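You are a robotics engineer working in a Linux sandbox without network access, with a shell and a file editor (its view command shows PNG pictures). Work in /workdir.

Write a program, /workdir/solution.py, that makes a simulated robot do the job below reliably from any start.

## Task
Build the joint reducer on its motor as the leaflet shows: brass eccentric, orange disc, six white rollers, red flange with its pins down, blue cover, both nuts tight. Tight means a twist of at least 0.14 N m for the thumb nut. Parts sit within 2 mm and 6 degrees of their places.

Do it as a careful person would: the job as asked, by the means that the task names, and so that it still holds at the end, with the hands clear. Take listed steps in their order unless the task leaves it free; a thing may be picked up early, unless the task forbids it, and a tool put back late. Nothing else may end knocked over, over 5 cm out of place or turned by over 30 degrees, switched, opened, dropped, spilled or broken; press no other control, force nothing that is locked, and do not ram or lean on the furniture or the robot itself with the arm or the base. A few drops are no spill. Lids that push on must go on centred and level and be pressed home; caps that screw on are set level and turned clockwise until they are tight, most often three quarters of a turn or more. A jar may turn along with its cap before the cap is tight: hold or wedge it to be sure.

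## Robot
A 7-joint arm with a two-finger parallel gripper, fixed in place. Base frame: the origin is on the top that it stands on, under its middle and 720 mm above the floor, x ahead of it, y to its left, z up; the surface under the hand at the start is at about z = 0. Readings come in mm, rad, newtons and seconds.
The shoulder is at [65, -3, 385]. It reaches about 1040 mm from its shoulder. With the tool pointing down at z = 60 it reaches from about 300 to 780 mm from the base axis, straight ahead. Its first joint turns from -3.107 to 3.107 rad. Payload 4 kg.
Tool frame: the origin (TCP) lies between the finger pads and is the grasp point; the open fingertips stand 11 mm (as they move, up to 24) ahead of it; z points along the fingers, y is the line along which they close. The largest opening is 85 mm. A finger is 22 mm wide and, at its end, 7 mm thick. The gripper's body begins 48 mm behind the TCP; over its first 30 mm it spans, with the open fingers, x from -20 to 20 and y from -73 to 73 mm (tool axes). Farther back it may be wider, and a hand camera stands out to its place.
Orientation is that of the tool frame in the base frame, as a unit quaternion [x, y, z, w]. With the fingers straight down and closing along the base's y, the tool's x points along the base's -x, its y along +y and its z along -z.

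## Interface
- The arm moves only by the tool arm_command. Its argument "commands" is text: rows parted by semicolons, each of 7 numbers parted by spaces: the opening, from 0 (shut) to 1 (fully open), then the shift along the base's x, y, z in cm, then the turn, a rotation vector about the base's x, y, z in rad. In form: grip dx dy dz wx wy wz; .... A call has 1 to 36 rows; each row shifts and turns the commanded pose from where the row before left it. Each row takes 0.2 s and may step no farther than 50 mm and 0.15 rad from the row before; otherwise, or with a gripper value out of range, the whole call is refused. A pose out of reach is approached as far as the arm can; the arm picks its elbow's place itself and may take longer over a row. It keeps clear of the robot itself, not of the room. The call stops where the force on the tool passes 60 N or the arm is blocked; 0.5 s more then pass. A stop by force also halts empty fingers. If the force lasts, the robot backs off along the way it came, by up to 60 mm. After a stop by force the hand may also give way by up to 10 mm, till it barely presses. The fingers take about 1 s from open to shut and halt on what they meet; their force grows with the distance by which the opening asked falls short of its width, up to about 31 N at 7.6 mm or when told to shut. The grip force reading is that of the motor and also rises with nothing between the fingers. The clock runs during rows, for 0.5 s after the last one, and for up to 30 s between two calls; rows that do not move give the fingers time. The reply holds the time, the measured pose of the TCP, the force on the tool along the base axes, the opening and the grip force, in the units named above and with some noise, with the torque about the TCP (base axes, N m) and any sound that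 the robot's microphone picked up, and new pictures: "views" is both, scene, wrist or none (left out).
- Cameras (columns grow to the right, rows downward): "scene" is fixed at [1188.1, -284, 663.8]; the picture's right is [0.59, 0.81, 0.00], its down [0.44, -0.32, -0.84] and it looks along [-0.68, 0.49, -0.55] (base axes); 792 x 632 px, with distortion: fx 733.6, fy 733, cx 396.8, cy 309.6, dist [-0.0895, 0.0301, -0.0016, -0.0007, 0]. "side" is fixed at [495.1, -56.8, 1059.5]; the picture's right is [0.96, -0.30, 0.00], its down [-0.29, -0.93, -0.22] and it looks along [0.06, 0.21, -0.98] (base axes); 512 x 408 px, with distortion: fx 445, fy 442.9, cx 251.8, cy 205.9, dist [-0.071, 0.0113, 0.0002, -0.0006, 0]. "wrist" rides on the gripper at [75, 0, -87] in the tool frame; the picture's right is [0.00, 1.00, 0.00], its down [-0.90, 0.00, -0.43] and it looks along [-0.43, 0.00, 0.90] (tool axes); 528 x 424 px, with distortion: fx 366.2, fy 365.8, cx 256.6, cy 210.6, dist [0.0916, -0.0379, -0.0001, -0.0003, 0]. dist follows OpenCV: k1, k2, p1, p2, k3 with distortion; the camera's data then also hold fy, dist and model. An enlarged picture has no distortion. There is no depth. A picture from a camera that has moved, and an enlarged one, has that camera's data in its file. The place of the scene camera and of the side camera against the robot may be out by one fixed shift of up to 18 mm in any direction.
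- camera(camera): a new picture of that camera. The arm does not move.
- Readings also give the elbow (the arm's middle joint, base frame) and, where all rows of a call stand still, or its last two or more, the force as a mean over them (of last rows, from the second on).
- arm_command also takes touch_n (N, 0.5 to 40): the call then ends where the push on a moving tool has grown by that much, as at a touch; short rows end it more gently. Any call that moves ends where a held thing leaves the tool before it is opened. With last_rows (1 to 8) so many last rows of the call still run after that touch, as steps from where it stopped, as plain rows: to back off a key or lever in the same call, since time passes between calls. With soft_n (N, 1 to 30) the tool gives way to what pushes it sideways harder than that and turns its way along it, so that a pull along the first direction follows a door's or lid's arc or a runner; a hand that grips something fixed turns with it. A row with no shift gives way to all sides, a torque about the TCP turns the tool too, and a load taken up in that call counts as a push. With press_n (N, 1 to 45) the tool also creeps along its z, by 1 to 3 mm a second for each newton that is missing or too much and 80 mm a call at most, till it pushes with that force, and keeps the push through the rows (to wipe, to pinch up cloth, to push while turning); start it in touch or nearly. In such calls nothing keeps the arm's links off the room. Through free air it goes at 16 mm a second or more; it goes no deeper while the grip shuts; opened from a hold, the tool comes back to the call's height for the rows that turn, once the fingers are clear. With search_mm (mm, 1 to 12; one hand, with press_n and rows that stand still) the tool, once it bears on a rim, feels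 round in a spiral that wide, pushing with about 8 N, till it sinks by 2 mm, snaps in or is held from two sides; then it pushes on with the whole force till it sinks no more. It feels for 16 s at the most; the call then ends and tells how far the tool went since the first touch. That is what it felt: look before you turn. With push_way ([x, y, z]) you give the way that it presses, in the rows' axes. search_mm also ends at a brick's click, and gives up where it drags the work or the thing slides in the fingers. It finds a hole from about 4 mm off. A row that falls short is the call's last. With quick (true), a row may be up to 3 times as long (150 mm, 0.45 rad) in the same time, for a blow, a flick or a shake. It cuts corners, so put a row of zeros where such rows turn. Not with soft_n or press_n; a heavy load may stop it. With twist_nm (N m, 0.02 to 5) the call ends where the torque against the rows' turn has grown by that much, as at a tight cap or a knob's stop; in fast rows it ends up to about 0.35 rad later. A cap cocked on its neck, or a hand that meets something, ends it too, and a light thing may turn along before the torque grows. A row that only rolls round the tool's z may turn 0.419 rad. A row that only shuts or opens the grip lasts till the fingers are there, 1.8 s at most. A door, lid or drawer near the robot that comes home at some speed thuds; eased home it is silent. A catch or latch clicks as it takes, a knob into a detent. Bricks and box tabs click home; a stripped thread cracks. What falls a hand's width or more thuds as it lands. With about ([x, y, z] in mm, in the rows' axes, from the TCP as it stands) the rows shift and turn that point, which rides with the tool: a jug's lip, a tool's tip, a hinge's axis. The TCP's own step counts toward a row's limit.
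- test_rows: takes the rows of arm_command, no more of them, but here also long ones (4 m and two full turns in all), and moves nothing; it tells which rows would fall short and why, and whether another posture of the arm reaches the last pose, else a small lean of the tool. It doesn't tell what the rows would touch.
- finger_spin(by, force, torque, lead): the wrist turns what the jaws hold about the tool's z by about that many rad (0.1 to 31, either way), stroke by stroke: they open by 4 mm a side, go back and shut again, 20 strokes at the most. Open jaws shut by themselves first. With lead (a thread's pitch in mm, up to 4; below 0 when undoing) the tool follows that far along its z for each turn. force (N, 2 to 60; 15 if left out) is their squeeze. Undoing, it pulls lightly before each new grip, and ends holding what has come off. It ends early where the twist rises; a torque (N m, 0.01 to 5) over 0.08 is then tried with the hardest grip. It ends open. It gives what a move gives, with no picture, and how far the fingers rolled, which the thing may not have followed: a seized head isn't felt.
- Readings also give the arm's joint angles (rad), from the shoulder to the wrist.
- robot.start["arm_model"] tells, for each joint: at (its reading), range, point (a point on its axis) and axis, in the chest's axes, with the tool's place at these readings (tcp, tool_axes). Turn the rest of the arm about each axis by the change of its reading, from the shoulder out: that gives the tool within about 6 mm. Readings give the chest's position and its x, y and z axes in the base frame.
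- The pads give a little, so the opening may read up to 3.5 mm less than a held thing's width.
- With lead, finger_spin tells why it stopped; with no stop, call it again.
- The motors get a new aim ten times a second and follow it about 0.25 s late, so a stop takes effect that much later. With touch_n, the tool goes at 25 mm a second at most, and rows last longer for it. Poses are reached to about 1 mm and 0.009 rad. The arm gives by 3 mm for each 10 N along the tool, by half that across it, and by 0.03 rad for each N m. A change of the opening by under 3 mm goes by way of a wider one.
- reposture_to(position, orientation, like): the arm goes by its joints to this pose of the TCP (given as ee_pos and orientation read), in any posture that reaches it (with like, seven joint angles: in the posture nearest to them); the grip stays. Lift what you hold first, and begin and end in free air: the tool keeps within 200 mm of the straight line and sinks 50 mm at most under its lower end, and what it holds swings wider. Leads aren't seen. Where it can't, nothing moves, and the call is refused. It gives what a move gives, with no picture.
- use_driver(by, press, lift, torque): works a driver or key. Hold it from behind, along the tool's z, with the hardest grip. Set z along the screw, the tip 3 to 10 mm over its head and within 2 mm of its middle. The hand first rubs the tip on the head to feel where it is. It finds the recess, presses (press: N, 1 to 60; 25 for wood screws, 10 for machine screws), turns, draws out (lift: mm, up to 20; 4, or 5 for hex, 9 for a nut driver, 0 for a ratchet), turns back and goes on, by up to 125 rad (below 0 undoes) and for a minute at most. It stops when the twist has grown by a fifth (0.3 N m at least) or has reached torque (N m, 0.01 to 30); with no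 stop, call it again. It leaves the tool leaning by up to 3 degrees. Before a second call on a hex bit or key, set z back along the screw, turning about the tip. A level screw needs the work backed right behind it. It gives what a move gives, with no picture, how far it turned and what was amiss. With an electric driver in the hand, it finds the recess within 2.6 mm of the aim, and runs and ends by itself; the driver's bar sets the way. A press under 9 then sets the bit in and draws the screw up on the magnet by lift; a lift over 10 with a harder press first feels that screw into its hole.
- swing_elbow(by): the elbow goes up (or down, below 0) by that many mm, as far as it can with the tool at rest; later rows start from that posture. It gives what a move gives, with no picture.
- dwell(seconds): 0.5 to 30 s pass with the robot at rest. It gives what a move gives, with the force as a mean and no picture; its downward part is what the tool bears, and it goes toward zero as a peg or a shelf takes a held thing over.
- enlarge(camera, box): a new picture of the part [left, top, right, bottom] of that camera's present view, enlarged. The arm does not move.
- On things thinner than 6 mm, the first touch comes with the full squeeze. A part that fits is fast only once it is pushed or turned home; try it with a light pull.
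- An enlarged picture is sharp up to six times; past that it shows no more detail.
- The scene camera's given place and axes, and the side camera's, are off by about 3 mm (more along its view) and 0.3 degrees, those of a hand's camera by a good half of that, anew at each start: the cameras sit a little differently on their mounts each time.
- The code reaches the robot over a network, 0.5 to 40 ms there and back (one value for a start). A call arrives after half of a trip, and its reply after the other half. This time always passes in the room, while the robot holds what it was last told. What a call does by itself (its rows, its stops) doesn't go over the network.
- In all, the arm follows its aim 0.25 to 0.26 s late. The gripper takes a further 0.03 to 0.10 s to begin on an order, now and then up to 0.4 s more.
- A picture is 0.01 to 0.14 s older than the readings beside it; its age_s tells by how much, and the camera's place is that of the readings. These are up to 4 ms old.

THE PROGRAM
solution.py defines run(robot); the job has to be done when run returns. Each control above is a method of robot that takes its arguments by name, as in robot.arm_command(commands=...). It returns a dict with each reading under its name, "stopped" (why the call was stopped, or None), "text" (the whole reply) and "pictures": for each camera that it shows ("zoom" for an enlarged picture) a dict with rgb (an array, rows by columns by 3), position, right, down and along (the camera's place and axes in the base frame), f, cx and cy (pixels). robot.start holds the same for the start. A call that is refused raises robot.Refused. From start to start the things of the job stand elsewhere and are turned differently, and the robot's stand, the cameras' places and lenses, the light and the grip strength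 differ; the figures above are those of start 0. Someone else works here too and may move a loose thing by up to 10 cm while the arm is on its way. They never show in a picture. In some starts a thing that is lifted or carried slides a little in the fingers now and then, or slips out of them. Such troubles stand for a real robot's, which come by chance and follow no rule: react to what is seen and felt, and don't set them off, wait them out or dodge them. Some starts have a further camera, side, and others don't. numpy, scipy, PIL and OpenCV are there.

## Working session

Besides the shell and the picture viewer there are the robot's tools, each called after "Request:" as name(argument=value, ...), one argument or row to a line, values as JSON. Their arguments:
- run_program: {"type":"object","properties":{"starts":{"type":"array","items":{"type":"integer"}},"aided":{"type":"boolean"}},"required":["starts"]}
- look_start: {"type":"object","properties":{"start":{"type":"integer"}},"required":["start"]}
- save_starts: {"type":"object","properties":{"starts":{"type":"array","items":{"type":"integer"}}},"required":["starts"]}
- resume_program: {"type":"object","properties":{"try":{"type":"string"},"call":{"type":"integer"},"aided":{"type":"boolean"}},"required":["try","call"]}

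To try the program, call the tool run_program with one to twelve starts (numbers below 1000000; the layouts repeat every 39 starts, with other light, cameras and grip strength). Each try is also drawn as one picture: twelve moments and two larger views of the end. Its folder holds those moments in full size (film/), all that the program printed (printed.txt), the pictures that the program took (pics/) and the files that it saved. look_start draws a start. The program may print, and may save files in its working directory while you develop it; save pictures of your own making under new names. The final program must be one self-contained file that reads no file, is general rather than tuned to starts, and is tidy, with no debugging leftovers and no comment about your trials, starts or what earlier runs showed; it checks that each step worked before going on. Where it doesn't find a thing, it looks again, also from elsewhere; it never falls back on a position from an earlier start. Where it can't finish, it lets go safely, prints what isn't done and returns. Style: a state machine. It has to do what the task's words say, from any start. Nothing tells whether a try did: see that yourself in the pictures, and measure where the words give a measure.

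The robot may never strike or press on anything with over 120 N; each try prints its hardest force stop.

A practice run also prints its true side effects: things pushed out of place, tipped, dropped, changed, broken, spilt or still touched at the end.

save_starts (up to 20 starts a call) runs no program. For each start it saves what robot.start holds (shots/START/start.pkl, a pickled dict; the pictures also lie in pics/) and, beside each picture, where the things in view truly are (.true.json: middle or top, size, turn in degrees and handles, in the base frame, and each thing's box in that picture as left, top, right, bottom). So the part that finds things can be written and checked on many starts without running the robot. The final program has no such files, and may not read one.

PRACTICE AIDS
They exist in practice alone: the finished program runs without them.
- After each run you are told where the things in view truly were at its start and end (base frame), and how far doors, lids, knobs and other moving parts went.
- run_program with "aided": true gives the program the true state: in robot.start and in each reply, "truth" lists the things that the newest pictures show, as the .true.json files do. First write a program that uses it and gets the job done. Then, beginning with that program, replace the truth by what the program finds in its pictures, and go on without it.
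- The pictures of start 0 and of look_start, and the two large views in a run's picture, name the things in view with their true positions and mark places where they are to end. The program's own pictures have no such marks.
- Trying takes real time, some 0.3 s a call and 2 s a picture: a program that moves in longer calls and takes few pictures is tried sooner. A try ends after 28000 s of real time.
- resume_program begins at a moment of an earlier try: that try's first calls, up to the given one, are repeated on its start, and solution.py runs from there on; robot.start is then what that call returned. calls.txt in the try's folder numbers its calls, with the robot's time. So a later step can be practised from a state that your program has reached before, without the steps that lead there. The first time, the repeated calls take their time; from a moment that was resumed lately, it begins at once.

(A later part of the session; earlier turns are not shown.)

```bash
cd /workdir; cat src/c_shapes.py src/d_vision.py
```

```text
# ---------------------------------------------------------------- shapes

SKIN = 0.05
CHANCE = 0.25


def slab(starts, runs, low, high):
    """The shares of the runs at which they enter and leave the span from low to high."""
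    runs = np.where(runs == 0, 1e-9, runs)
    a, b = (low + SKIN - starts) / runs, (high - SKIN - starts) / runs
    return np.maximum(np.minimum(a, b), 0), np.minimum(np.maximum(a, b), 1)


@dataclass(frozen=True)
class Drum:
    """An upright cylinder with chamfered rims."""
    radius: float
    low: float
    high: float
    chamfer: float = 0.0
    x: float = 0.0
    y: float = 0.0

    def distance(self, points):
        out = np.hypot(points[..., 0] - self.x, points[..., 1] - self.y) - self.radius
        over = np.maximum(points[..., 2] - self.high, self.low - points[..., 2])
        inside = np.maximum(np.maximum(out, over), (out + over + self.chamfer) * 0.7071)
        return np.where((out > 0) & (over > 0), np.maximum(np.hypot(out, over), inside), inside)

    def crosses(self, starts, runs):
        """Which of the lines from the starts along the runs pass through it; both are given axis by axis."""
        x, y, crossing = starts[0] - self.x, starts[1] - self.y, False
        square = runs[0] ** 2 + runs[1] ** 2 + 1e-9
        nearest = -(x * runs[0] + y * runs[1]) / square
        for narrower, shorter in {(self.chamfer, 0.0), (0.0, self.chamfer)}:
            half = np.sqrt(np.maximum(nearest ** 2 + ((self.radius - narrower - SKIN) ** 2 - x * x - y * y) / square, 0))
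            enter, leave = slab(starts[2], runs[2], self.low + shorter, self.high - shorter)
            crossing |= np.maximum(enter, nearest - half) < np.minimum(leave, nearest + half)
        return crossing

    def edges(self, eye):
        c = self.chamfer
        rims = {(self.radius, self.high - c), (self.radius - c, self.high), (self.radius, self.low + c),
                (self.radius - c, self.low)}
        found = [ring(radius, z, self.x, self.y) for radius, z in sorted(rims)]
        middle = np.array([self.x, self.y, 0.0])
        if apart(eye, middle) > 1.5 * self.radius:
            for side in (-1, 1):
                foot = middle + self.radius * flat(azimuth(eye - middle) + side * np.arccos(self.radius / apart(eye, middle)))
                found.append(line(foot + UP * (self.low + c), foot + UP * (self.high - c)))
        return found

    def surface(self, spacing):
        rim = [self.radius * flat(a) for a in spaced(0, TAU * self.radius, spacing) / self.radius]
        return np.array([point + (self.x, self.y, z) for point in rim for z in spaced(self.low, self.high, spacing)])


@dataclass(frozen=True)
class Block:
    """A box between two corners, tilted about x."""
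    low: tuple
    high: tuple
    tilt: float = 0.0

    def distance(self, points):
        if self.tilt:
            points = points @ turn([self.tilt, 0, 0])
        x, y, z = (np.maximum(points[..., k] - self.high[k], self.low[k] - points[..., k]) for k in range(3))
        outside = np.sqrt(np.maximum(x, 0) ** 2 + np.maximum(y, 0) ** 2 + np.maximum(z, 0) ** 2)
        return outside + np.minimum(np.maximum(np.maximum(x, y), z), 0)

    def crosses(self, starts, runs):
        if self.tilt:
            starts, runs = turn([-self.tilt, 0, 0]) @ starts, turn([-self.tilt, 0, 0]) @ runs
        enter, leave = slab(starts, runs, np.array(self.low)[:, None], np.array(self.high)[:, None])
        return enter.max(axis=0) < leave.min(axis=0)

    def edges(self, eye):
        corners = [np.where(np.unravel_index(i, (2, 2, 2)), self.high, self.low) for i in range(8)]
        return [line(corners[i], corners[i | bit]) for i in range(8) for bit in (1, 2, 4) if not i & bit]

    def surface(self, spacing):
        grid = np.array(list(product(*(spaced(a, b, spacing) for a, b in zip(self.low, self.high)))))
        grid = grid @ turn([-self.tilt, 0, 0])
        return grid[self.distance(grid) > -1e-6]


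def spaced(start, end, spacing):
    return np.linspace(start, end, int(np.ceil((end - start) / spacing)) + 1)


def ring(radius, z, x=0.0, y=0.0, start=0.0, end=TAU):
    """An edge is an array of samples: a point, then the step along the edge that the sample stands for."""
    count = int(np.clip(radius * (end - start) / 0.9, 8, 72))
    angles = start + (np.arange(count) + 0.5) * (end - start) / count
    cos, sin, step = np.cos(angles), np.sin(angles), radius * (end - start) / count
    return np.column_stack([x + radius * cos, y + radius * sin, 0 * cos + z, -step * sin, step * cos, 0 * cos])


def line(a, b):
    a, b = np.array(a, float), np.array(b, float)
    count = int(np.clip(np.linalg.norm(b - a) / 0.9, 2, 24))
    points = a + np.outer((np.arange(count) + 0.5) / count, b - a)
    return np.hstack([points, np.tile((b - a) / count, (count, 1))])


@dataclass(frozen=True, eq=False)
class Shape:
    """Solids that hide and obstruct, and further edges such as those of holes."""
    name: str
    solids: tuple
    marks: tuple = ()
    outlined: int = None

    def distance(self, points):
        return np.min([solid.distance(points) for solid in self.solids], axis=0)

    def edges(self, eye):
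        return np.vstack([*self.marks, *(edge for solid in self.solids[:self.outlined] for edge in solid.edges(eye))])

    @cached_property
    def surface(self):
        return np.vstack([solid.surface(4.0 if isinstance(solid, Drum) else 40.0) for solid in self.solids])

    @cached_property
    def knobs(self):
        """Its pins, posts and bolts, which may be taken for small parts."""
        return Shape("knobs", tuple(solid for solid in self.solids if isinstance(solid, Drum) and solid.radius < 13))

    @cached_property
    def size(self):
        """The radius of the ball round its origin that holds it."""
        return np.linalg.norm(self.surface, axis=1).max()


@dataclass(frozen=True, eq=False)
class Part(Shape):
    """A shape to be fitted: the fingers take its band and reach depth below the band's top."""
    band: Drum = None
    depth: float = 0.0
    fold: int = 24
    reversible: bool = False
    lobed: bool = False

    def turns(self):
        """The turns about its axis that leave it the same."""
        return [Pose(np.zeros(3), turn_z(k * TAU / self.fold)) for k in range(self.fold)]


@dataclass(eq=False)
class Thing:
    shape: Shape
    pose: Pose
    score: float = 1.0
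    shown: float = 0.0
    refusals: int = 0

    @property
    def evidence(self):
        """Score is the share of its outline that pictures bear out and shown the length that they could: this beyond chance."""
        return (self.score - CHANCE) * self.shown

    def distance(self, points, beyond=np.inf):
        """The points' distances from it; those that are sure to exceed beyond are given as that."""
        near = (points - self.pose.p) ** 2 @ np.ones(3) < (self.shape.size + beyond) ** 2
        distances = np.full(points.shape[:-1], beyond)
        if near.any():
            distances[near] = self.shape.distance(self.pose.inverse() @ points[near])
        return distances

    def crosses(self, starts, runs):
        """Which of the lines from the starts along the runs pass through it."""
        starts, runs = (self.pose.inverse() @ starts).T, (runs @ self.pose.R).T
        nearest = starts - runs * np.clip((starts * runs).sum(axis=0) / (runs ** 2).sum(axis=0), -1, 0)
        if not np.any((nearest ** 2).sum(axis=0) < self.shape.size ** 2):
            return False
        return np.any([solid.crosses(starts, runs) for solid in self.shape.solids], axis=0)


def circle_of(count, radius):
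    return [tuple(radius * flat(k * TAU / count)[:2]) for k in range(count)]


def d_outline(radius, across, z, x=0.0):
    """The edge of a circle with a flat toward +x."""
    angle = np.arccos(across / radius)
    end = radius * np.sin(angle)
    return ring(radius, z, x, 0, angle, TAU - angle), line((x + across, -end, z), (x + across, end, z))


def lobed_outline(z):
    angles = np.linspace(0, TAU, 101)
    radii = 25.4 + 2.54 * np.cos(5 * angles) - 0.16 * np.cos(10 * angles)
    corners = np.column_stack([radii * np.cos(angles), radii * np.sin(angles), 0 * angles + z])
    return np.hstack([(corners[1:] + corners[:-1]) / 2, np.diff(corners, axis=0)])


def printed_frame(half, low, high):
    """The lower edge and the sides of an oblong on a leaflet's face."""
    corners = Pose(1.5 * UP, turn([LEAFLET_SLOPE, 0, 0])) @ [(-half, high, 0), (-half, low, 0), (half, low, 0), (half, high, 0)]
    return [line(a, b) for a, b in zip(corners, corners[1:])]


# The motor's frame lies on the bench under its shaft, with x along the two studs, toward the shaft's flat.
PLATE_TOP, PIN_CIRCLE, THROW = 72.0, 33.0, 2.5
PIN_HEIGHT, STUD_HEIGHT, SHAFT_HEIGHT = 28.0, 37.5, 18.8
MOTOR = Shape("motor", (
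    Drum(41.85, 64.3, PLATE_TOP), Block((-54.1, -49, 0), (54.1, 49, 8.2)),
    *(Drum(2.97, 69, PLATE_TOP + (PIN_HEIGHT if k % 3 else STUD_HEIGHT), 1.35 if k % 3 else 1.0, *at)
      for k, at in enumerate(circle_of(6, PIN_CIRCLE))),
    *(Drum(4.15, 7, 11.6, 0, x, y) for x in (-46, 46) for y in (-41, 41)),
    Drum(3.95, 69, PLATE_TOP + SHAFT_HEIGHT, 1.0), Block((-29, -29, 8), (29, 29, 64))), outlined=12)
SHAFT_END = Shape("shaft", (Drum(2.5, 80, PLATE_TOP + SHAFT_HEIGHT - 0.1),),
                  (*d_outline(2.95, 2.0, PLATE_TOP + SHAFT_HEIGHT), *d_outline(3.95, 3.0, PLATE_TOP + SHAFT_HEIGHT - 1)), 0)

LOBE_CONTACT = 8.6

# A part's frame lies at its middle, with z up as it is to be fitted.
ECCENTRIC = Part("eccentric", (Drum(8.97, -6, 6, 0.7),), (*d_outline(4.95, 3.97, 6, THROW), *d_outline(4.95, 3.97, -6, THROW)),
                 band=Drum(8.97, -6, 6), depth=8.0, fold=1, reversible=True)
DISC = Part("disc", (Drum(23, -5, 4.4), *(Drum(10, -5, 4.4, 0, *at) for at in circle_of(5, 18))),
            (lobed_outline(4.5), ring(9.58, 5), *(ring(5.8, 5, *at) for at in circle_of(5, 18))), 0,
            band=Drum(26.9, -5, 5, x=THROW), depth=8.0, fold=5, reversible=True, lobed=True)
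ROLLER = Part("roller", (Drum(6.97, -10, 10, 0.6),), tuple(ring(radius, end * z) for radius, z in ((3.8, 10), (3.2, 9.4)) for end in (-1, 1)),
              band=Drum(6.97, -10, 10), depth=7.0, reversible=True)
FLANGE = Part("flange", (Drum(22.45, -10.6, -4.6), Drum(10, -6, 19.5, 0.8),
                         *(Drum(2.95, -19.5, -10, 0.8, *at) for at in circle_of(5, 18))),
              band=Drum(10, -4, 19.5), depth=13.0, fold=5)
COVER = Part("cover", (Drum(40.85, -9, -3.3), Drum(16.3, -3.4, 9)),
             (ring(11.5, 9), *(ring(3.9, -3.3, *at) for at in circle_of(6, 33.2))),
             band=Drum(16.3, -3, 9), depth=9.5, fold=6)
NUT = Part("nut", (Drum(12.1, 3.1, 13), Drum(6.95, -13, 4, 0.5)), (ring(3.6, -13),), band=Drum(12.1, 3.1, 13), depth=8.0)

# A leaflet's frame lies at the middle of its lower edge; the space behind it counts as taken.
BOARD_TOP, LEAFLET_SLOPE = 9.0, np.radians(60.4)
LEAFLET = Shape("leaflet", (Block((-210, 0, -150), (210, 305, 0.7), LEAFLET_SLOPE), Block((-450, 230, 0), (450, 400, 700))),
                (*printed_frame(210, 0, 303), *printed_frame(201.8, 8.2, 270)), 0)
PEG_BOARD = Shape("peg board", (Block((-58, -70, 0), (58, 70, BOARD_TOP)),))
DISC_HOLDER = Shape("disc holder", (Block((-38, -70, 0), (38, 70, BOARD_TOP)),
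                                    *(Drum(radius, 0, top, 0, 0, y) for radius, top in ((12, 17), (5, 22)) for y in (-31, 31))), outlined=1)
CLUTTER = Shape("clutter", (Drum(16, 0, 35),))
PEDESTAL = Shape("pedestal", (Block((-97, -124, 65), (129, 219, 102)), Drum(112, 0, 66), Drum(52, 100, 440, 0, 60, 0),
                              Drum(45, 100, 900, 0, -42, 170)))


def fingertip(opening):
    """How far the fingertips stand ahead of the tool's origin."""
    return np.sqrt(57.5 ** 2 - (opening / 2 - 5.7) ** 2) - 33.5


@lru_cache
def hand_shape(opening):
    tip, face = fingertip(opening), opening / 2
    finger = [(11, face, face + 7.5, tip - 38, tip), (7, face, face + 13.5, tip - 38, tip - 6.5),
              (14, face + 1, face + 18, tip - 50, tip - 38), (14, face + 1, face + 31, tip - 60, tip - 45),
              (20, 8, min(74, 58 + face), -90, tip - 60)]
    blocks = [Block((-half, min(side * inner, side * outer), back), (half, max(side * inner, side * outer), front))
              for half, inner, outer, back, front in finger for side in (-1, 1)]
    return Shape("hand", (*blocks, Drum(41, -190, -85), Block((30, -25, -122), (97, 25, -82)), Drum(48, -350, -170),
                          Block((30, -50, -175), (77, 50, -138)), Block((-55, -20, -130), (-30, 20, -85))))


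@lru_cache
def hand_points(opening):
    """Points on the hand, and the margin that each is to keep: little at the fingertips, more farther up."""
    points = np.vstack([solid.surface(4.0 if i < 4 else 8.0 if i < 8 else 17.0 if i < 12 else 26.0)
                        for i, solid in enumerate(hand_shape(opening).solids)])
    points = points[hand_shape(opening).distance(points) > -0.5]
    return points, np.interp(fingertip(opening) - points[:, 2], (25, 60, 150), (0, 2, 8))


# ---------------------------------------------------------------- fitting shapes to pictures

class View:
    """A picture without distortion, with its camera."""

    def __init__(self, picture, mount_error=Pose(np.zeros(3)), blinds=()):
        self.f, self.middle = picture["f"], np.array([picture["cx"], picture["cy"]])
        self.rgb = np.ascontiguousarray(picture["rgb"])
        if "dist" in picture:
            lens = [np.array([[self.f, 0, picture["cx"]], [0, fy, picture["cy"]], [0, 0, 1]])
                    for fy in (picture["fy"], self.f)]
            maps = cv2.initUndistortRectifyMap(lens[0], np.array(picture["dist"]), None, lens[1],
                                               self.rgb.shape[1::-1], cv2.CV_32FC1)
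            self.rgb = cv2.remap(self.rgb, *maps, cv2.INTER_CUBIC, borderMode=cv2.BORDER_REPLICATE)
        self.stated = stated_camera(picture)
        self.camera = self.stated @ mount_error
        self.blinds = list(blinds)
        self.size = np.array(self.rgb.shape[1::-1])
        self.smooth = cv2.GaussianBlur(self.rgb.astype(np.float32) + 24, (0, 0), 0.7)
        self.fields = {}
        self.grain = max(0.0025, float(np.percentile(self.gradients()[2][::3, ::3], 35)))

    def project(self, points, camera=None):
        local = (camera or self.camera).inverse() @ points
        return self.middle + self.f * local[..., :2] / np.maximum(local[..., 2:], 1.0)

    def rays(self, pixels):
        offsets = (np.asarray(pixels, float) - self.middle) / self.f
        return np.concatenate([offsets, np.ones_like(offsets[..., :1])], axis=-1) @ self.camera.R.T

    def on_level(self, pixels, z):
        rays = self.rays(pixels)
        return self.camera.p + rays * (z - self.camera.p[2]) / np.minimum(rays[..., 2:], -1e-3)

    def scale(self, point):
        """Pixels per mm at this point."""
        return self.f / max((point - self.camera.p) @ self.camera.axis, 1.0)

    def shows(self, points, border=3):
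        pixels = self.project(points)
        return np.all((pixels >= border) & (pixels < self.size - border), axis=-1)

    def hidden(self, points, things):
        """Which of these points lie behind one of the things."""
        runs, behind = 0.88 * (self.camera.p - points), np.zeros(len(points), bool)
        for thing in things:
            behind |= thing.crosses(points, runs)
        return behind

    def gradients(self):
        """The colour gradient's doubled-angle parts and its strength, against the brightness around it."""
        level = 8 * cv2.blur(self.smooth.mean(axis=2), (7, 7))[..., None]
        dx, dy = cv2.Sobel(self.smooth, cv2.CV_32F, 1, 0) / level, cv2.Sobel(self.smooth, cv2.CV_32F, 0, 1) / level
        a, b = (dx * dx - dy * dy).mean(axis=2), 2 * (dx * dy).mean(axis=2)
        return a, b, np.sqrt((dx * dx + dy * dy).mean(axis=2))

    def edge_field(self, spread):
        """For each pixel the direction of the edges near it, as a doubled angle, of length 1 on a clear edge."""
        spread = round(spread * 2) / 2
        if spread not in self.fields:
            a, b, strength = self.gradients()
            power = cv2.morphologyEx(strength, cv2.MORPH_TOPHAT, np.ones((9, 9))) ** 2
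            clear = power / (power + (4 * self.grain) ** 2 + 0.25 * cv2.dilate(power, np.ones((5, 5))))
            field_ = np.dstack([a, b]) * (clear / (strength ** 2 + 1e-12))[..., None]
            self.fields[spread] = 1.25 * cv2.GaussianBlur(field_, (0, 0), spread) * np.hypot(1, spread / 1.5) if spread else 1.25 * field_
        return self.fields[spread]

    @cached_property
    def tint(self):
        """For each pixel its redness and yellowness."""
        return -np.diff(np.log(np.maximum(self.smooth - 16, 1)), axis=2)

    @cached_property
    def segments(self):
        """The straight edges, in brightness or in colour, as pairs of pixels."""
        warmth = cv2.GaussianBlur(self.tint.sum(axis=2), (0, 0), 1.0)
        images = (self.rgb.mean(axis=2), 128 + 250 * (warmth - np.median(warmth)))
        found = [cv2.createLineSegmentDetector().detect(np.uint8(np.clip(image, 0, 255)))[0] for image in images]
        return np.vstack([np.zeros((0, 2, 2))] + [lines.reshape(-1, 2, 2) for lines in found if lines is not None])

    def outline(self, thing, others=()):
        """The thing's edge samples that this view should show: points in its own frame, pixels, normals, weights."""
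        edges = thing.shape.edges(thing.pose.inverse() @ self.camera.p)
        edges = edges[self.shows(thing.pose @ edges[:, :3])]
        edges = edges[~self.hidden(thing.pose @ edges[:, :3], [thing, *others, *self.blinds])]
        pixels = self.project(thing.pose @ edges[:, :3])
        along = self.project(thing.pose @ (edges[:, :3] + 0.01 * edges[:, 3:])) - pixels
        weights = np.linalg.norm(along, axis=1) / (0.01 * self.scale(thing.pose.p))
        return edges[:, :3], pixels, unit(along)[:, ::-1] * (1, -1), np.minimum(weights, 2.0)

    def agreement(self, pixels, normals, spread=0.0):
        """How well the picture's edges run as the samples say, from -1 to 1; pixels may have a leading axis."""
        found = sample(self.edge_field(spread), pixels)
        x, y = normals[..., 0], normals[..., 1]
        return found[..., 0] * (x * x - y * y) + found[..., 1] * 2 * x * y

    def nearest_edges(self, pixels, normals, reach):
        """For each sample, how far along its normal the most likely edge lies, and how sure that is."""
        steps = np.arange(-np.ceil(reach) - 1.5, np.ceil(reach) + 1.6, 0.5)
        across = pixels[:, None] + steps[:, None] * normals[:, None]
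        sideways = (normals[:, ::-1] * (1, -1))[:, None]
        profile = sum(sample(self.smooth, across + k * sideways, cv2.BORDER_REPLICATE) for k in (-1.3, 0, 1.3)) / 3
        slope = np.sqrt(((profile[:, 2:] - profile[:, :-2]) ** 2).mean(axis=2)) / profile.mean(axis=(1, 2))[:, None]
        before, here, after = slope[:, :-2], slope[:, 1:-1], slope[:, 2:]
        merit = np.where((here >= before) & (here > after), np.sqrt(here) * np.exp(-(steps[2:-2] / reach) ** 2), 0)
        peak = np.arange(len(pixels)), merit.argmax(axis=1)
        bend = np.minimum(before[peak] - 2 * here[peak] + after[peak], -1e-9)
        offsets = steps[2:-2][peak[1]] + np.clip(0.25 * (before[peak] - after[peak]) / bend, -0.25, 0.25)
        return offsets, (merit[peak] > 0) * here[peak] ** 2 / (here[peak] ** 2 + (5 * self.grain) ** 2)


def sample(image, pixels, border=cv2.BORDER_CONSTANT):
    grid = np.asarray(pixels, np.float32).reshape(-1, pixels.shape[-2], 2)
    found = cv2.remap(image, grid, None, cv2.INTER_LINEAR, borderMode=border)
    return found.reshape(pixels.shape[:-1] + image.shape[2:])


def refine(thing, views, slack, others=(), reaches=(2.0, 1.2, 0.8, 0.5, 0.4), frame=np.eye(3)):
    """Fits the thing's pose to the edges in the views; slack is how far it may shift and turn along frame's axes."""
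    basis = (np.kron(np.eye(2), frame) * slack)[:, np.flatnonzero(slack)]
    change, probes = np.zeros(basis.shape[1]), np.eye(basis.shape[1])
    for reach in reaches:
        pose = nudged(thing.pose, basis @ change)
        errors, slopes, weights = [], [], []
        for view in views:
            points, pixels, normals, lengths = view.outline(Thing(thing.shape, pose), others)
            if len(points) > 5:
                scale = view.scale(pose @ points.mean(axis=0))
                offsets, sure = view.nearest_edges(pixels, normals, max(1.5, reach * scale))
                moved = np.array([view.project(nudged(thing.pose, basis @ (change + 0.01 * probe)) @ points) for probe in probes])
                errors.append(-offsets / scale)
                slopes.append(((moved - pixels) * normals).sum(axis=2).T / (0.01 * scale))
                weights.append(lengths * sure)
        if not errors:
            return Thing(thing.shape, thing.pose, 0.0)
        errors, slopes, weights, step = np.concatenate(errors), np.vstack(slopes), np.concatenate(weights), 0 * change
        for _ in range(6):
            pull = 0.25 * weights / ((0.3 * reach) ** 2 + (errors + slopes @ step) ** 2)
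            step = -np.linalg.solve(slopes.T @ (pull[:, None] * slopes) + probes, slopes.T @ (pull * errors) + change)
        change = change + step
    return rated(Thing(thing.shape, nudged(thing.pose, basis @ change)), views, others)


def rated(thing, views, others=()):
    """The thing with its score in these views."""
    total, length = 0.0, 8.0
    for view in views:
        _, pixels, normals, weights = view.outline(thing, others)
        if len(pixels):
            near = pixels + np.array([-0.7, 0, 0.7])[:, None, None] * normals
            total += view.agreement(near, normals).max(axis=0) @ weights
            length += weights.sum()
    return Thing(thing.shape, thing.pose, total / length, length)


def slide(thing, view, reach, step, others=()):
    """The thing at the level shift, up to reach, where its outline fits the view best."""
    points, pixels, normals, weights = view.outline(thing, others)
    if len(pixels) < 10:
        return Thing(thing.shape, thing.pose, 0.0)
    shifts, anchor = level_shifts(reach, step), thing.pose @ points.mean(axis=0)
    moves = view.project(anchor + shifts) - view.project(anchor)
    scores = view.agreement(pixels + moves[:, None], normals, 0.5 * step * view.scale(anchor)) @ weights / (weights.sum() + 8)
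    return Thing(thing.shape, thing.pose.shifted(shifts[scores.argmax()]), scores.max(), weights.sum())


@lru_cache
def level_shifts(reach, step):
    ticks = np.arange(-np.ceil(reach / step), np.ceil(reach / step) + 1) * step
    return np.array([(x, y, 0.0) for x in ticks for y in ticks if np.hypot(x, y) <= reach + step / 2])


def best(things):
    return max(things, key=lambda thing: thing.score)


def likeliest(things, count):
    return sorted(things, key=lambda thing: -thing.evidence)[:count]
```

```bash
cd /workdir; cat src/e_find.py src/f_bench.py
```

```text
# ---------------------------------------------------------------- finding things in pictures

def motor_guesses(view, count=3):
    """Places where the picture has a dark patch of the motor's size in lighter surroundings, the likeliest first."""
    tone = np.log(view.smooth.max(axis=2) - 16)
    pixels = np.dstack(np.meshgrid(np.arange(0, view.size[0], 2.0), np.arange(0, view.size[1], 2.0)))
    places = view.on_level(pixels, 60.0)
    scale = view.f / np.maximum((places - view.camera.p) @ view.camera.axis, 50.0)[..., None]

    def around(radius):
        return np.array([sample(tone, pixels + scale * radius * flat(k * TAU / 20)[:2], cv2.BORDER_REPLICATE) for k in range(20)])

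    merit = (np.percentile(np.maximum(around(56), around(72)), 10, axis=0)
             - np.percentile(np.vstack([around(13), around(26)]), 65, axis=0))
    merit[(np.linalg.norm(places, axis=2) > 950) | (PEDESTAL.distance(places) < 80)] = -np.inf
    guesses = []
    for _ in range(count):
        guesses.append(at_height(places[np.unravel_index(merit.argmax(), merit.shape)], 0))
        merit[np.linalg.norm(places - guesses[-1], axis=2) < 130] = -np.inf
    return guesses


def fit_motor(view, place):
    rough = best(slide(Thing(MOTOR, Pose(place, turn_z(yaw))), view, 25, 2.0) for yaw in np.radians(np.arange(0, 180, 4)))
    return best(refine(Thing(MOTOR, rough.pose.turned(UP * k * TAU / 6)), [view], (5, 5, 3, 0, 0, 0.1),
                       reaches=(4, 3, 2, 1.2, 0.8, 0.5)) for k in range(3))


def calibrate(sightings):
    """The motor's pose and the hand camera's mounting error that best explain (view, motor's pose in it) pairs."""
    probes = np.array([[40, 0, 95], [-20, 35, 95], [-20, -35, 95], [0, 0, 10.0]])
    first = Pose(at_height(sightings[-1][1].p, 0), turn_z(sightings[-1][1].yaw))

    def unpack(x):
        return nudged(first, np.array([x[0], x[1], 0, 0, 0, x[2]])), Pose(x[3:6], turn(x[6:]))

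    def misses(x):
        motor, error = unpack(x)
        seen = [(view.project(motor @ probes, view.stated @ error) - view.project(pose @ probes)) / view.f
                for view, pose in sightings]
        return np.concatenate([np.ravel(seen) / 0.0007, x[3:6] / (1.5, 1.5, 2.5), x[6:] / 0.003])

    return unpack(optimize.least_squares(misses, np.zeros(9), x_scale=[1, 1, 0.01, 1, 1, 1] + [0.003] * 3, loss="soft_l1").x)


def find_oblongs(shape, corners, views, known, count, least, suits=lambda pose: True):
    """Up to count things of this shape, tried with each (corner, its edge's azimuth) at the end of a straight edge."""
    poses, level = [], corners[0][0][2]
    for view in views if count else []:
        ends = view.on_level(view.segments, level)
        ends = ends[np.linalg.norm(ends[:, 0] - ends[:, 1], axis=1) > 40]
        for a, b in ends[~view.hidden(ends.mean(axis=1) + 3 * UP, known + view.blinds)]:
            for (start, end), (corner, direction) in product(((a, b), (b, a)), corners):
                turned = turn_z(azimuth(end - start) - direction)
                poses.append(Pose(start - turned @ corner, turned))
    poses = list(filter(suits, poses))
    if not poses:
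        return []
    edges = shape.edges(1000 * UP)
    edges = edges[edges[:, 2] >= level - 0.1]
    points, ahead = (np.array([pose @ (edges[:, :3] + k * unit(edges[:, 3:])) for pose in poses]) for k in (0, 1))
    lengthwise = abs(unit(edges[:, 3:])[:, 0]) > 0.9
    sides = np.column_stack([lengthwise, ~lengthwise]).astype(float)
    support, shown = 0.0, 8.0
    for view in views:
        pixels, inside = view.project(points), view.shows(points)
        normals = unit(view.project(ahead) - pixels)[..., ::-1] * (1, -1)
        support, shown = support + (view.agreement(pixels, normals, 2.0) * inside) @ sides, shown + inside @ sides
    scores, found = (support / shown).min(axis=1), []
    for k in np.argsort(-scores)[:60]:
        if len(found) < count and scores[k] > least and all(
                thing.distance(poses[k].p[None] + 5 * UP, 50.0)[0] > 30 for thing in known + found):
            thing = refine(Thing(shape, poses[k]), views, (3, 3, 0, 0, 0, 0.03), known, reaches=(4, 2.5, 1.5, 1.0))
            found += [thing] * int(thing.score > 0.55)
    return found


def find_fixtures(views, motor, known):
    """Those not yet known of the two leaflets, which face the motor, and the two boards."""
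    have = [thing.shape for thing in known].count
    found = find_oblongs(LEAFLET, [((-210, 0, 1.5), 0), ((210, 0, 1.5), np.pi)], views, known, 2 - have(LEAFLET), 0.24,
                         lambda pose: (pose.inverse() @ motor.pose.p)[1] < -70)
    for board in (PEG_BOARD, DISC_HOLDER):
        x, y, z = board.solids[0].high
        corners = [((-x, -y, z), 0), ((-x, -y, z), np.pi / 2), ((x, -y, z), np.pi), ((x, -y, z), np.pi / 2)]
        found += find_oblongs(board, corners, views, known + found, 1 - have(board), 0.42)
    return found


def closed_outlines(view):
    """For each pixel, how fully edges enclose it at the distance of a small part's outline."""
    scale = view.scale(view.on_level(view.size / 2, 15.0))
    field_, shares = view.edge_field(0.5), []
    for angle in np.arange(16) * TAU / 16:
        across = field_ @ np.float32([np.cos(2 * angle), np.sin(2 * angle)])
        ends = np.round(np.outer((5.5, 14.0), flat(angle)[:2]) * scale).astype(int)
        reach = abs(ends).max()
        spoke = cv2.line(np.zeros((2 * reach + 1,) * 2, np.uint8), *(tuple(map(int, end + reach)) for end in ends), 1)
        shares.append(cv2.dilate(across, spoke, borderValue=0))
    return cv2.GaussianBlur(np.sort(shares, axis=0)[:11].mean(axis=0), (0, 0), 1.5 * scale)


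HUES = {FLANGE: (-25, 25), DISC: (30, 63), ECCENTRIC: (64, 115), COVER: (-165, -105)}
PALE = (ROLLER, NUT)
VIVID = 0.38
TILTS = (0, 30, 52, 72, 90, 120, 150, 180)


def bench_tint(views):
    return np.median(np.vstack([view.tint[::8, ::8].reshape(-1, 2) for view in views]), axis=0)


def clues(view, plain):
    """Pixels where something stands out from the bench's plain tint, as (strength, pixel, shapes that it may have)."""
    scale, found = view.scale(view.on_level(view.size / 2, 15.0)), []
    tint, light = view.tint - plain, np.log(view.smooth.mean(axis=2) - 16)
    hue, vivid = np.degrees(np.arctan2(tint[..., 1], tint[..., 0])), np.linalg.norm(tint, axis=2) > VIVID
    for shape, (low, high) in HUES.items():
        patch = cv2.morphologyEx(np.uint8(vivid & (hue > low) & (hue < high)), cv2.MORPH_OPEN, np.ones((3, 3)))
        _, _, boxes, middles = cv2.connectedComponentsWithStats(cv2.morphologyEx(patch, cv2.MORPH_CLOSE, np.ones((7, 7))))
        for box, middle in zip(boxes[1:], middles[1:]):
            share = box[4] / (shape.size * scale) ** 2
            if 0.45 < share < 5:
                found.append((1 + shape.size / 10 + min(share, 2) / 4, middle, (shape,)))
    closed = closed_outlines(view)
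    inner, outer = (scale * np.vstack([circle_of(16, radius) for radius in radii]) for radii in ((2, 4, 6), (20, 26)))
    for pixel in np.argwhere((closed == cv2.dilate(closed, np.ones((int(14 * scale),) * 2))) & (closed > 0.44))[:, ::-1]:
        strength, colour = closed[pixel[1], pixel[0]], np.median(sample(tint, pixel + inner), axis=0)
        inside, around = (sample(light, pixel + offsets, cv2.BORDER_REPLICATE) for offsets in (inner, outer))
        if np.linalg.norm(colour) > VIVID and colour[1] > 0:
            found.append((strength / 2, pixel.astype(float), ()))
        elif strength > 0.55 or np.percentile(inside, 70) > np.median(around) + 0.03:
            found.append((strength, pixel.astype(float), PALE))
    return found


def attitudes(shape, tilts):
    """The turns in which a part is looked for, at these tilts in degrees."""
    for tilt in np.radians([tilt for tilt in tilts if tilt <= 90 or not shape.reversible]):
        for heading in np.linspace(0, TAU, max(1, round(20 * np.sin(tilt))), endpoint=False):
            yield turn_z(heading) @ turn([0, tilt, 0])


def match(shapes, tilts, levels, pixel, views, others):
    """The part, resting on one of the levels, that best explains the views; the first of them shows it at the pixel."""
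    view, guesses = views[0], []
    for shape, level in product(shapes, levels):
        reach = 4 + 0.25 * shape.size
        spins = [Pose(np.zeros(3), turn_z(a)) for a in np.arange(0, TAU / shape.fold, 3 / shape.size)]
        step, upright, tilted = max(0.8, reach / 9), [], []
        for turned in attitudes(shape, tilts):
            heights = shape.surface @ turned[2]
            middle = view.on_level(pixel, level - heights.min() + 0.3 * heights.max())
            pose = Pose(at_height(middle, level - heights.min()), turned)
            if is_upright(pose):
                upright += [slide(Thing(shape, pose @ spin), view, reach, step, others) for spin in spins]
            else:
                tilted.append(slide(Thing(shape, pose), view, reach, max(step, 1.3), others))
        guesses += likeliest(upright, 2)
        guesses += [best(slide(Thing(shape, thing.pose @ spin), view, 3, step, others) for spin in spins[::2])
                    for thing in likeliest(tilted, 3)]
    fits = []
    for thing in guesses:
        tilt = 0.0 if is_upright(thing.pose) else 0.15
        fit = refine(thing, views, (2, 2, 1.5, tilt, tilt, 0.15), others)
        fits.append(replace(fit, shown=fit.shown * (0.9 if tilt else 1.0)))
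    return likeliest(fits, 1)[0]


def is_upright(pose):
    return abs(pose.axis[2]) > 0.99


def identify(shapes, place, views, things, sure=0.6):
    """The part that the views show near the place: standing if that is sure enough, else in any attitude."""
    others = in_the_way(place, views, things)
    where = levels_near(place, others), views[0].project(place), views, others
    thing = match(shapes, (0, 180), *where)
    return thing if thing.score > sure and thing.pose.axis[2] > 0 else match(shapes, TILTS, *where)


def in_the_way(place, views, things):
    """Those of the things that may hide something near the place from the views."""
    sights = np.vstack([place + np.outer(np.arange(0, 200, 20), unit(view.camera.p - place)) for view in views])
    return [thing for thing in things if thing.distance(sights, 60.0).min() < 55]


def levels_near(place, things):
    """The heights on which something at this place may rest."""
    columns = np.array([(place[0] + x, place[1] + y, 0.0) for x, y in [(0, 0), *circle_of(6, 7.0)]])
    heights = np.arange(0.5, max(24, place[2]))
    points = columns[:, None] + np.outer(heights, UP)
    solid = np.any([np.zeros(points.shape[:2], bool)] + [thing.distance(points, 1.0) < 0 for thing in things], axis=0)
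    tops = {float(top) for top in (solid * (heights + 0.5)).max(axis=1)}
    return sorted(top for top in tops if place[2] - 45 < top < heights[-1] - 1) or [0.0]


def find_parts(views, known, plain):
    """The parts that the views show on the bench beside the known things, and clutter where it is something else."""
    found, tried = [], []
    fixtures = [thing for thing in known if not isinstance(thing.shape, Part) and thing.shape is not CLUTTER]
    small = [thing for thing in known if thing not in fixtures]
    small += [Thing(thing.shape.knobs, thing.pose) for thing in fixtures if thing.shape.knobs.solids]
    every = [(view, *clue) for view in views for clue in clues(view, plain)]
    for view, _, pixel, shapes in sorted(every, key=lambda clue: -clue[1]):
        place, sight = view.on_level(pixel, 22.0), np.array([view.on_level(pixel, z) for z in range(6, 45, 3)])
        alike = [thing for thing in small + found if len(shapes) != 1 or thing.shape in shapes]
        if (view.hidden(place[None], fixtures + view.blinds)[0] or any(thing.distance(sight, 9.0).min() < 2.5 for thing in alike)
                or sum(apart(place, other) < 12 for other, kind in tried if kind == shapes) >= 2):
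            continue
        tried.append((place, shapes))
        showing = [other for other in views if other is not view and other.shows(place, 12)
                   and not other.hidden(place[None], fixtures + other.blinds)[0]]
        showing = [view] + sorted(showing, key=lambda other: -unit(other.camera.p - place)[2])[:3]
        thing = identify(shapes, place, showing, known + found) if shapes else None
        score, evidence = (0.4, 0.7) if shapes is PALE else (0.45, 2.0)
        if thing and thing.score > score and thing.evidence > evidence * thing.shape.size:
            found.append(thing)
        elif len(shapes) != 1 and all(other.distance(sight, 30.0).min() > 18 for other in known + found):
            found.append(Thing(CLUTTER, Pose(at_height(view.on_level(pixel, 12.0), 0))))
    return found


def bare_ground(views, fixtures, parts, plain):
    """Points among the things, each with how far it is to where the views show neither bare bench nor a part."""
    ticks = np.arange(-800, 801, 8.0)
    points = np.dstack([*np.meshgrid(ticks, ticks), np.zeros((len(ticks),) * 2)]).reshape(-1, 3)
    bare = np.zeros(len(points), bool)
    for view in views:
        shown = np.flatnonzero(view.shows(points) & ~bare)
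        shown = shown[~view.hidden(points[shown], fixtures + view.blinds)]
        x, y = view.project(points[shown]).astype(int).T
        bare[shown] = (np.linalg.norm(view.tint[y, x] - plain, axis=1) < 0.11) | view.hidden(points[shown], parts)
    bare = cv2.medianBlur(np.uint8(bare.reshape(len(ticks), -1)), 3)
    among = cv2.convexHull(np.float32([thing.pose.p[:2] for thing in fixtures + parts]))
    return [(point, room) for point, room in zip(points, 8.0 * ndimage.distance_transform_edt(bare).ravel())
            if room > 20 and cv2.pointPolygonTest(among, point[:2].tolist(), True) > -30]


# ---------------------------------------------------------------- the bench, and moving over it

HIGH_FLOOR, LOW_FLOOR = 290.0, 42.0


class Bench:
    """What is known to stand on the bench."""

    def __init__(self):
        self.fixtures = [Thing(PEDESTAL, Pose(np.zeros(3)))]
        self.loose = []
        self.fitted = []
        self.ground = []
        self.tint = None

    def things(self, *without):
        return [thing for thing in self.fixtures + self.loose + self.fitted if thing not in without]

    def take_stock(self, views, measured=None):
        """Brings the list of loose things, but for one just measured, in line with what the views show."""
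        for part in [thing for thing in self.loose if thing.shape is not CLUTTER and thing is not measured]:
            showing = [view for view in views if view.shows(part.pose.p, 10)]
            if showing:
                seen = refine(part, showing, (1.5, 1.5, 0, 0, 0, 0), in_the_way(part.pose.p, showing, self.things(part)))
                if seen.score > max(0.55, part.score - 0.1):
                    part.pose = seen.pose
                elif seen.score < 0.3 and seen.shown > 4 * part.shape.size:
                    self.loose.remove(part)
        self.loose += find_parts(views, self.things(), self.tint)

    def clearance(self, points, margins=0.0, without=(), floor=0.0):
        """How much room the points have beyond their margins, up to 30 mm."""
        room = np.minimum(points[..., 2] - floor, 40.0)
        for thing in self.things(*without):
            room = np.minimum(room, thing.distance(points, 40.0))
        return min(30.0, np.min(room - margins))


class Rig:
    """The arm and its camera over the bench."""

    def __init__(self, robot):
        self.robot, self.arm, self.bench = robot, Arm(robot), Bench()
        self.lens = robot.start["pictures"]["wrist"]
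        self.mount_error = Pose(np.zeros(3))
        self.held = None
        self.floor = HIGH_FLOOR

    def room(self, pose, opening=None, held=None, **options):
        """The clearance of the hand at this pose, with a thing that it holds (posed in the tool's frame)."""
        points, margins = hand_points(round(self.arm.width if opening is None else opening))
        if held:
            points = np.vstack([points, held.pose @ held.shape.surface])
            margins = np.concatenate([margins, np.zeros(len(held.shape.surface))])
        return self.bench.clearance(pose @ points, margins, **options)

    def free(self, pose):
        return self.room(pose, held=self.held, floor=self.floor)

    def route(self, goal):
        """The lowest easy way to the goal that keeps clear of everything, as poses."""
        arm, start = self.arm, self.arm.aim
        room, ease = min(13.0, self.free(start), self.free(goal)) - 1, min(0.15, arm.ease(start), arm.ease(goal)) - 0.1
        top = max(start.p[2], goal.p[2])
        levels = (None, *(z for z in (top, 100, 135, 170, 220, 280, 340) if z >= top))
        for (room, ease), level, upright in product(((room, ease), (min(room, 0.4 * room), ease - 0.2)), levels, (False, True)):
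            ends = [Pose(at_height(pose.p, level or pose.p[2]), pose.R) for pose in (start, goal)]
            stops = [start, ends[0], *([self.neutral(pose) for pose in ends] if upright else []), ends[1], goal]
            poses = [pose for a, b in zip(stops, stops[1:]) if a is start or np.abs(a.p - b.p).max() + np.abs(a.R - b.R).max() > 1e-3
                     for pose in arm.path(a, b, arc=True)]
            if all(arm.ease(pose) >= ease for pose in poses) and all(self.free(pose) >= room for pose in self.dense(poses)):
                return poses
        raise NoWay("there is no free way for the hand")

    def dense(self, poses):
        return [pose for a, b in zip([self.arm.aim, *poses], poses) for pose in self.arm.path(a, b, 24.0)]

    def neutral(self, pose):
        """An easy pose near this one, with the fingers straight down."""
        bearing, radius = self.arm.bearing(pose.p), np.clip(apart(pose.p, self.arm.shoulder), 430, 620)
        return Pose(at_height(self.arm.shoulder + radius * flat(bearing), pose.p[2]), tool_turn(bearing))

    def untwist(self):
        """Brings the arm back to its usual posture, high above everything."""
        self.arm.move(Pose(at_height(self.arm.pose.p, max(self.arm.pose.p[2], 380)), self.arm.pose.R))
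        self.arm.reposture(self.neutral(self.arm.pose))

    def travel(self, goal):
        for attempt in range(4):
            self.arm.follow(self.route(goal))
            arrived = not self.arm.off(goal, 8.0, 0.06)
            if self.arm.twisted() or (attempt and not arrived):
                self.untwist()
            elif arrived:
                return
        raise Trouble("the arm does not get where it is sent")

    def stand_off(self, target, distance, slant=0.0, heading=None, spread=0.9, without=()):
        """Moves the camera to look at the target, as nearly as it can at that slant and heading; tells if it could."""
        arm, options = self.arm, []
        wanted = lean_and_heading(arm.aim)[1] if heading is None else heading
        for side, off in product(arm.bearing(target) + np.arange(-2.0, 2.1, 0.25), np.arange(-spread, spread + 0.01, 0.1)):
            tool = tool_turn(side, CAMERA_SLANT + slant + off)
            pose = Pose(target - tool @ (CAMERA_IN_TOOL @ (UP * distance)), tool)
            ease = arm.ease(pose)
            if ease > 0.1:
                options.append((abs(off) + (0.1 if heading is None else 0.6) * abs(wrap(side - wanted)) - 0.5 * ease, pose))
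        poses = (pose for _, pose in sorted(options, key=lambda option: option[0]) if self.room(pose, FULL_OPENING, floor=self.floor) > 8
                 and self.bench.clearance(np.linspace(target, pose @ CAMERA_IN_TOOL.p, 40)[4:], without=without) > 3)
        for pose in islice(poses, 4):
            with suppress(NoWay):
                self.travel(pose)
                if arm.opening < FULL_OPENING:
                    arm.grip(FULL_OPENING)
                return True
        return False

    def approach(self, goal):
        """Goes the last stretch to the goal gently, and corrects what the arm is off by."""
        arm = self.arm
        way = arm.aim.p - goal.p
        for rest in (14.0, 0.0):
            if arm.correct(goal.shifted(unit(way) * min(rest, np.linalg.norm(way))), 5.0, touch_n=6):
                raise Trouble("the hand met something")
        for _ in range(3):
            if apart(arm.pose.p, goal.p) > 0.5 or arm.off(goal, 1.0, 0.012):
                arm.correct(goal, touch_n=6)

    def release(self, opening):
        self.held = None
        self.arm.grip(opening)

    def feel_held(self, carried=True):
        """Measures how the part sits between the fingers: off their middle when just gripped, slid or tipped when carried."""
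        shape, pose = self.held.shape, self.held.pose
        view = self.look_at(self.arm.pose @ pose.p, shape.size + 14)
        tool, spin = view.blinds[0].pose, 0.03 * (shape.fold < 24)
        if carried:
            frame = turn(swing(tool.axis, -UP)) @ tool.R
            guesses = [nudged(tool @ pose, np.array([0, 0, -slid, *(tipped * tool.R[:, 1])]))
                       for slid, tipped in product((0, 2, 4, 6, 9), (0, -0.15, 0.15))]
            fits = [refine(Thing(shape, guess), [view], (0.15, 0.3, 1.5, 0.005, 0.04, spin), frame=frame) for guess in guesses]
            seen = best([fits[0]] + [replace(fit, score=fit.score - 0.05) for fit in fits[1:]])
        else:
            seen = refine(Thing(shape, tool @ pose), [view], (1.0, 0.5, 0.2, 0.005, 0.01, spin), frame=tool.R)
        self.held = Thing(shape, tool.inverse() @ seen.pose, seen.score)
        return view

    def view(self, picture):
        tool = stated_camera(picture) @ CAMERA_IN_TOOL.inverse()
        return View(picture, self.mount_error, [Thing(hand_shape(round(self.arm.width)), tool)])

    def look(self):
        return self.view(self.robot.camera(camera="wrist")["pictures"]["wrist"])

    def zoom(self, middle, half):
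        """An enlarged view round this pixel, reaching half pixels up and down."""
        size = np.array(self.lens["rgb"].shape[1::-1])
        half = np.clip(half, size[1] / 12, size[1] / 2 - 1) * size / size[1]
        middle = np.clip(middle, half, size - half)
        box = [int(x) for x in (*(middle - half), *(middle + half))]
        return self.view(self.robot.enlarge(camera="wrist", box=box)["pictures"]["zoom"])

    def look_at(self, point, half):
        """An enlarged view that shows at least half mm round the point."""
        local = (self.arm.pose @ CAMERA_IN_TOOL).inverse() @ point
        scale = self.lens["f"] / max(local[2], 1.0)
        return self.zoom((self.lens["cx"], self.lens["cy"]) + scale * local[:2], scale * half)

    def tiles(self):
        """Three enlarged views that together show all that the open fingers leave free."""
        size = np.array(self.lens["rgb"].shape[1::-1])
        return [self.zoom(size * middle, 0.28 * size[1]) for middle in ((0.28, 0.3), (0.72, 0.3), (0.5, 0.72))]
```

```bash
cd /workdir; cat src/g_plan.py
```

```text
# ---------------------------------------------------------------- planning grasps

LEANS = np.radians([0, 15, 30, 45, 55, 62, -15, -28, -35])
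HEADINGS = np.arange(24) * TAU / 24
DOWNWARD = np.diag([1.0, -1.0, -1.0])


@dataclass
class Stance:
    """Where the tool takes or leaves a part, and the pose in free air that it comes from and goes back to."""
    pose: Pose
    hover: Pose
    width: float
    opening: float
    merit: float


class Planner:
    def __init__(self, rig):
        self.rig, self.arm = rig, rig.arm
        self.failed, self.used_spots = [], []

    def stance(self, pose, width, part, guided=False):
        """The best way to grip or release the part with the tool at this pose, if any; a guided part may touch things."""
        rig, ease = self.rig, self.arm.ease(pose)
        if ease < 0.05 or any(np.linalg.norm(pose.p - other.p) < 6 and abs(pose.R - other.R).max() < 0.4 for other in self.failed):
            return None
        rooms = {width + 2 * gap: min(rig.room(pose, width + 2 * gap, without=[part]), gap - 1) for gap in (4.5, 2.5)}
        opening = max(rooms, key=rooms.get)
        room = min(rooms[opening], rig.room(pose, width, without=[part]))
        if room < 0.5:
            return None
        held = Thing(part.shape, pose.inverse() @ part.pose)
        for way in (UP, -pose.axis):
            least = room
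            for distance in (6, 12, 20, 30, 40, 50, 60, 75, 90, 110):
                hover = pose.shifted(way * distance + UP * 4)
                least = min(least, rig.room(hover, opening, None if guided else held, without=[part]))
                if least < 0.5 or self.arm.ease(hover) < 0.05:
                    break
                if rig.room(hover, opening, held, without=[part], floor=LOW_FLOOR) > 9:
                    return Stance(pose, hover, width, opening, 0.3 * least + min(ease, 0.7))
        return None

    def seating(self, held, seat):
        """The best stance that puts a held part (posed in the tool's frame) on its seat."""
        width = 2 * held.shape.band.radius
        stances = [self.stance(seat @ spin @ held.pose.inverse(), width, Thing(held.shape, seat @ spin), True)
                   for spin in held.shape.turns()]
        return max(filter(None, stances), key=lambda stance: stance.merit, default=None)

    def straight_grasp(self, part, seat):
        """A grasp with which the part can be fitted: along its axis, or a little aslant for a seat close to the robot."""
        shape, width, guided = part.shape, 2 * part.shape.band.radius, apart(part.pose.p, seat.p) < 5
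        cramped = self.arm.ease(Pose(seat.p + 25 * UP, tool_turn(self.arm.bearing(seat.p)))) < 0.2
        lean = -0.26 if cramped and shape is not NUT and not shape.lobed else 0.0
        tip = np.array([shape.band.x, 0, shape.band.high - shape.depth - 8 * lean])
        grasps = [Pose(tip, tool_turn(roll, lean)) @ Pose(-UP * fingertip(width)) for roll in ((0, np.pi) if shape.lobed else HEADINGS)]
        if shape.lobed:
            grasps = [spin @ grasp for spin in shape.turns() for grasp in grasps]
        stances = sorted(filter(None, (self.stance(part.pose @ grasp, width, part, guided) for grasp in grasps)),
                         key=lambda stance: -stance.merit)
        chosen, most = None, -np.inf
        for stance in stances:
            if stance.merit + 1.45 <= most:
                break
            seating = self.seating(Thing(shape, stance.pose.inverse() @ part.pose), seat)
            if seating and stance.merit + seating.merit > most:
                chosen, most = stance, stance.merit + seating.merit
                if shape.fold > 1 and not shape.lobed:
                    break
        return chosen

    def slanted_grasps(self, part):
        """Grasps with a level closing line, as (tool pose, width, length of the part's contact with a pad, lean)."""
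        shape, pose, band = part.shape, part.pose, part.shape.band
        length = np.linspace((0, 0, band.low), (0, 0, band.high), 21)
        if shape.lobed:
            ways = [((pose @ spin).yaw, pose @ spin @ (length + (LOBE_CONTACT, 0, 0)), 2 * band.radius) for spin in shape.turns()]
        else:
            headings = HEADINGS[:12] if abs(pose.axis[2]) > 0.98 else [azimuth(pose.axis)]
            ways = [(heading, pose @ length, 2 * band.radius) for heading in headings]
        if abs(pose.axis[2]) < 0.35 and shape.size < 20:
            ways.append((azimuth(pose.axis) + np.pi / 2, pose.p + np.linspace(-3 * UP, 3 * UP, 21), np.ptp(shape.surface[:, 2])))
        for (heading, contact, width), back, lean in product(ways, (0, np.pi), LEANS):
            centre, tip = Pose(contact[10], tool_turn(heading + back, lean)), fingertip(width)
            if self.arm.ease(centre.shifted(-centre.axis * (tip - 6))) < 0.05:
                continue
            for across, deep in product((0, -3, 3, -6, 6, -9, 9), (-1, 1, 3, 4.5, 6, 8, 11, 14)):
                tool = centre @ Pose(np.array([across, 0, deep - tip]))
                local = tool.inverse() @ contact
                inside = np.minimum(11.5 - abs(local[:, 0]), tip - local[:, 2])
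                touching = np.clip(inside / 3, 0, 1).mean() * np.linalg.norm(contact[-1] - contact[0])
                if touching >= 4.0 and inside.max() > 2.8:
                    yield tool, width, touching, lean

    @staticmethod
    def rests(part, tool, leeway=0.0):
        """How the part may be set down from this grasp, as (cost, its pose over the origin), the cheapest first."""
        axis, ahead, options = part.pose.axis, unit(np.cross(tool.R[:, 1], UP)), []
        if abs(axis @ tool.R[:, 1]) > 0.8:
            aims = [(1, unit(at_height(axis, 0)))]
        else:
            aims = [(0, UP), (0, -UP)] if part.shape.reversible else [(0, UP)]
            aims += [(1 if axis[2] < -0.2 else 2, way) for way in (ahead, -ahead) if part.shape.size < 20]
            aims += [(3, -UP)]
        for handlings, aim in aims:
            turned = turn(swing(axis, aim)) @ part.pose.R
            there = turned @ part.pose.R.T @ tool.R
            lean = np.arctan2(there[2, 0], -there[2, 2])
            if -0.62 - leeway < lean < 1.1 + leeway:
                options.append((3 * handlings + 0.4 * abs(lean), Pose(UP * -(part.shape.surface @ turned[2]).min(), turned)))
        return sorted(options, key=lambda option: option[0])

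    @staticmethod
    def fall(held, width, rest):
        """How far above its rest a held part must be let go, as the fingers would touch the bench first."""
        points, margins = hand_points(round(width + 3))
        return max(0.0, 1.2 - ((rest @ held.pose.inverse() @ points)[:, 2] - margins).min())

    def regrasp(self, part):
        """A grasp with which the part can be set down on a free spot, upright if that can be."""
        options, spots = [], self.free_spots(part)
        for tool, width, touching, lean in self.slanted_grasps(part):
            held = Thing(part.shape, tool.inverse() @ part.pose)
            for cost, rest in self.rests(part, tool)[:1]:
                fall = self.fall(held, width, rest)
                cost += 0.4 * abs(lean) - 0.25 * min(touching, 9) + 0.02 * abs(held.pose.p[0]) + 0.4 * fall
                options += [(cost, tool, width, held, rest)] * int(fall < 4)
        chosen, least = None, np.inf
        for cost, tool, width, held, rest in sorted(options, key=lambda option: option[0]):
            if cost - 1.45 >= least:
                break
            stance = held.distance(hand_points(round(width + 3))[0], 5.0).min() > 0.7 and self.stance(tool, width, part)
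            if stance and cost - stance.merit < least - 0.05 and self.setting(held, width, rest, spots, part):
                chosen, least = stance, cost - stance.merit
        return chosen

    def setting(self, held, width, rest, spots, part=None):
        """The stance with which a held part is set down in its rest on the first spot that suits."""
        fall = self.fall(held, width, rest)
        for spot in spots:
            places = [Pose(spot + fall * UP, turn_z(heading)) @ rest for heading in HEADINGS]
            eases = [self.arm.ease(place @ held.pose.inverse()) for place in places]
            for k in np.argsort(eases)[::-1]:
                tool, there = places[k] @ held.pose.inverse(), Thing(held.shape, places[k])
                if eases[k] > 0.35 and self.onward(there, part) and self.rig.room(tool, width + 9, without=[part], floor=-50) > 6:
                    stance = self.stance(tool, width, there, True)
                    if stance:
                        return stance
        return None

    def onward(self, there, part):
        """Whether a part set down like this stands upright, or can be taken at a slant that turns it further."""
        axis = there.pose.axis
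        if is_upright(there.pose) and (axis[2] > 0 or there.shape.reversible):
            return True
        headings = HEADINGS[::2] if is_upright(there.pose) else [azimuth(axis), azimuth(-axis)][:1 + there.shape.reversible]
        turns = [tool_turn(heading + back, lean) for heading in headings for back, lean in ((0, -0.6), (np.pi, 1.05))]
        tools = [Pose(there.pose.p + 6 * UP - 20 * turned[:, 2], turned) for turned in turns]
        return any(self.arm.ease(tool) > 0.4 and self.rig.room(tool, 35, without=[part], floor=-50) > 6 for tool in tools)

    def setting_down(self, held, width):
        """The best stance to set down what is held."""
        part = Thing(held.shape, self.arm.pose @ held.pose)
        rests = sorted(self.rests(part, self.arm.pose, 0.15), key=lambda rest: rest[0] + 0.4 * self.fall(held, width, rest[1]))
        spots = self.free_spots(part)
        return next(filter(None, (self.setting(held, width, rest, spots) for _, rest in rests)), None)

    def free_spots(self, part):
        """Some places, well apart and within easy reach, where the part has room on the bench, the best first."""
        bench, spots = self.rig.bench, []
        need = max(part.shape.size + 8, part.shape.band.radius + 24)
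        points = np.array([point for point, room in bench.ground if room > need]).reshape(-1, 3)
        columns = points[:, None] + np.outer((5, 40, 80), UP)
        room = np.min([thing.distance(columns, 150.0).min(axis=1) for thing in bench.things(part)], axis=0)
        reach = np.linalg.norm((points - self.arm.shoulder)[:, :2], axis=1)
        cost = 0.2 * np.linalg.norm(points - part.pose.p, axis=1) + 0.2 * abs(reach - 520) - np.minimum(room - need, 45)
        for k in np.argsort(cost):
            if (len(spots) < 16 and room[k] > need and 410 < reach[k] < 670
                    and all(apart(points[k], spot) > 50 for spot in spots + self.used_spots[-3:])):
                spots.append(points[k])
        return spots
```

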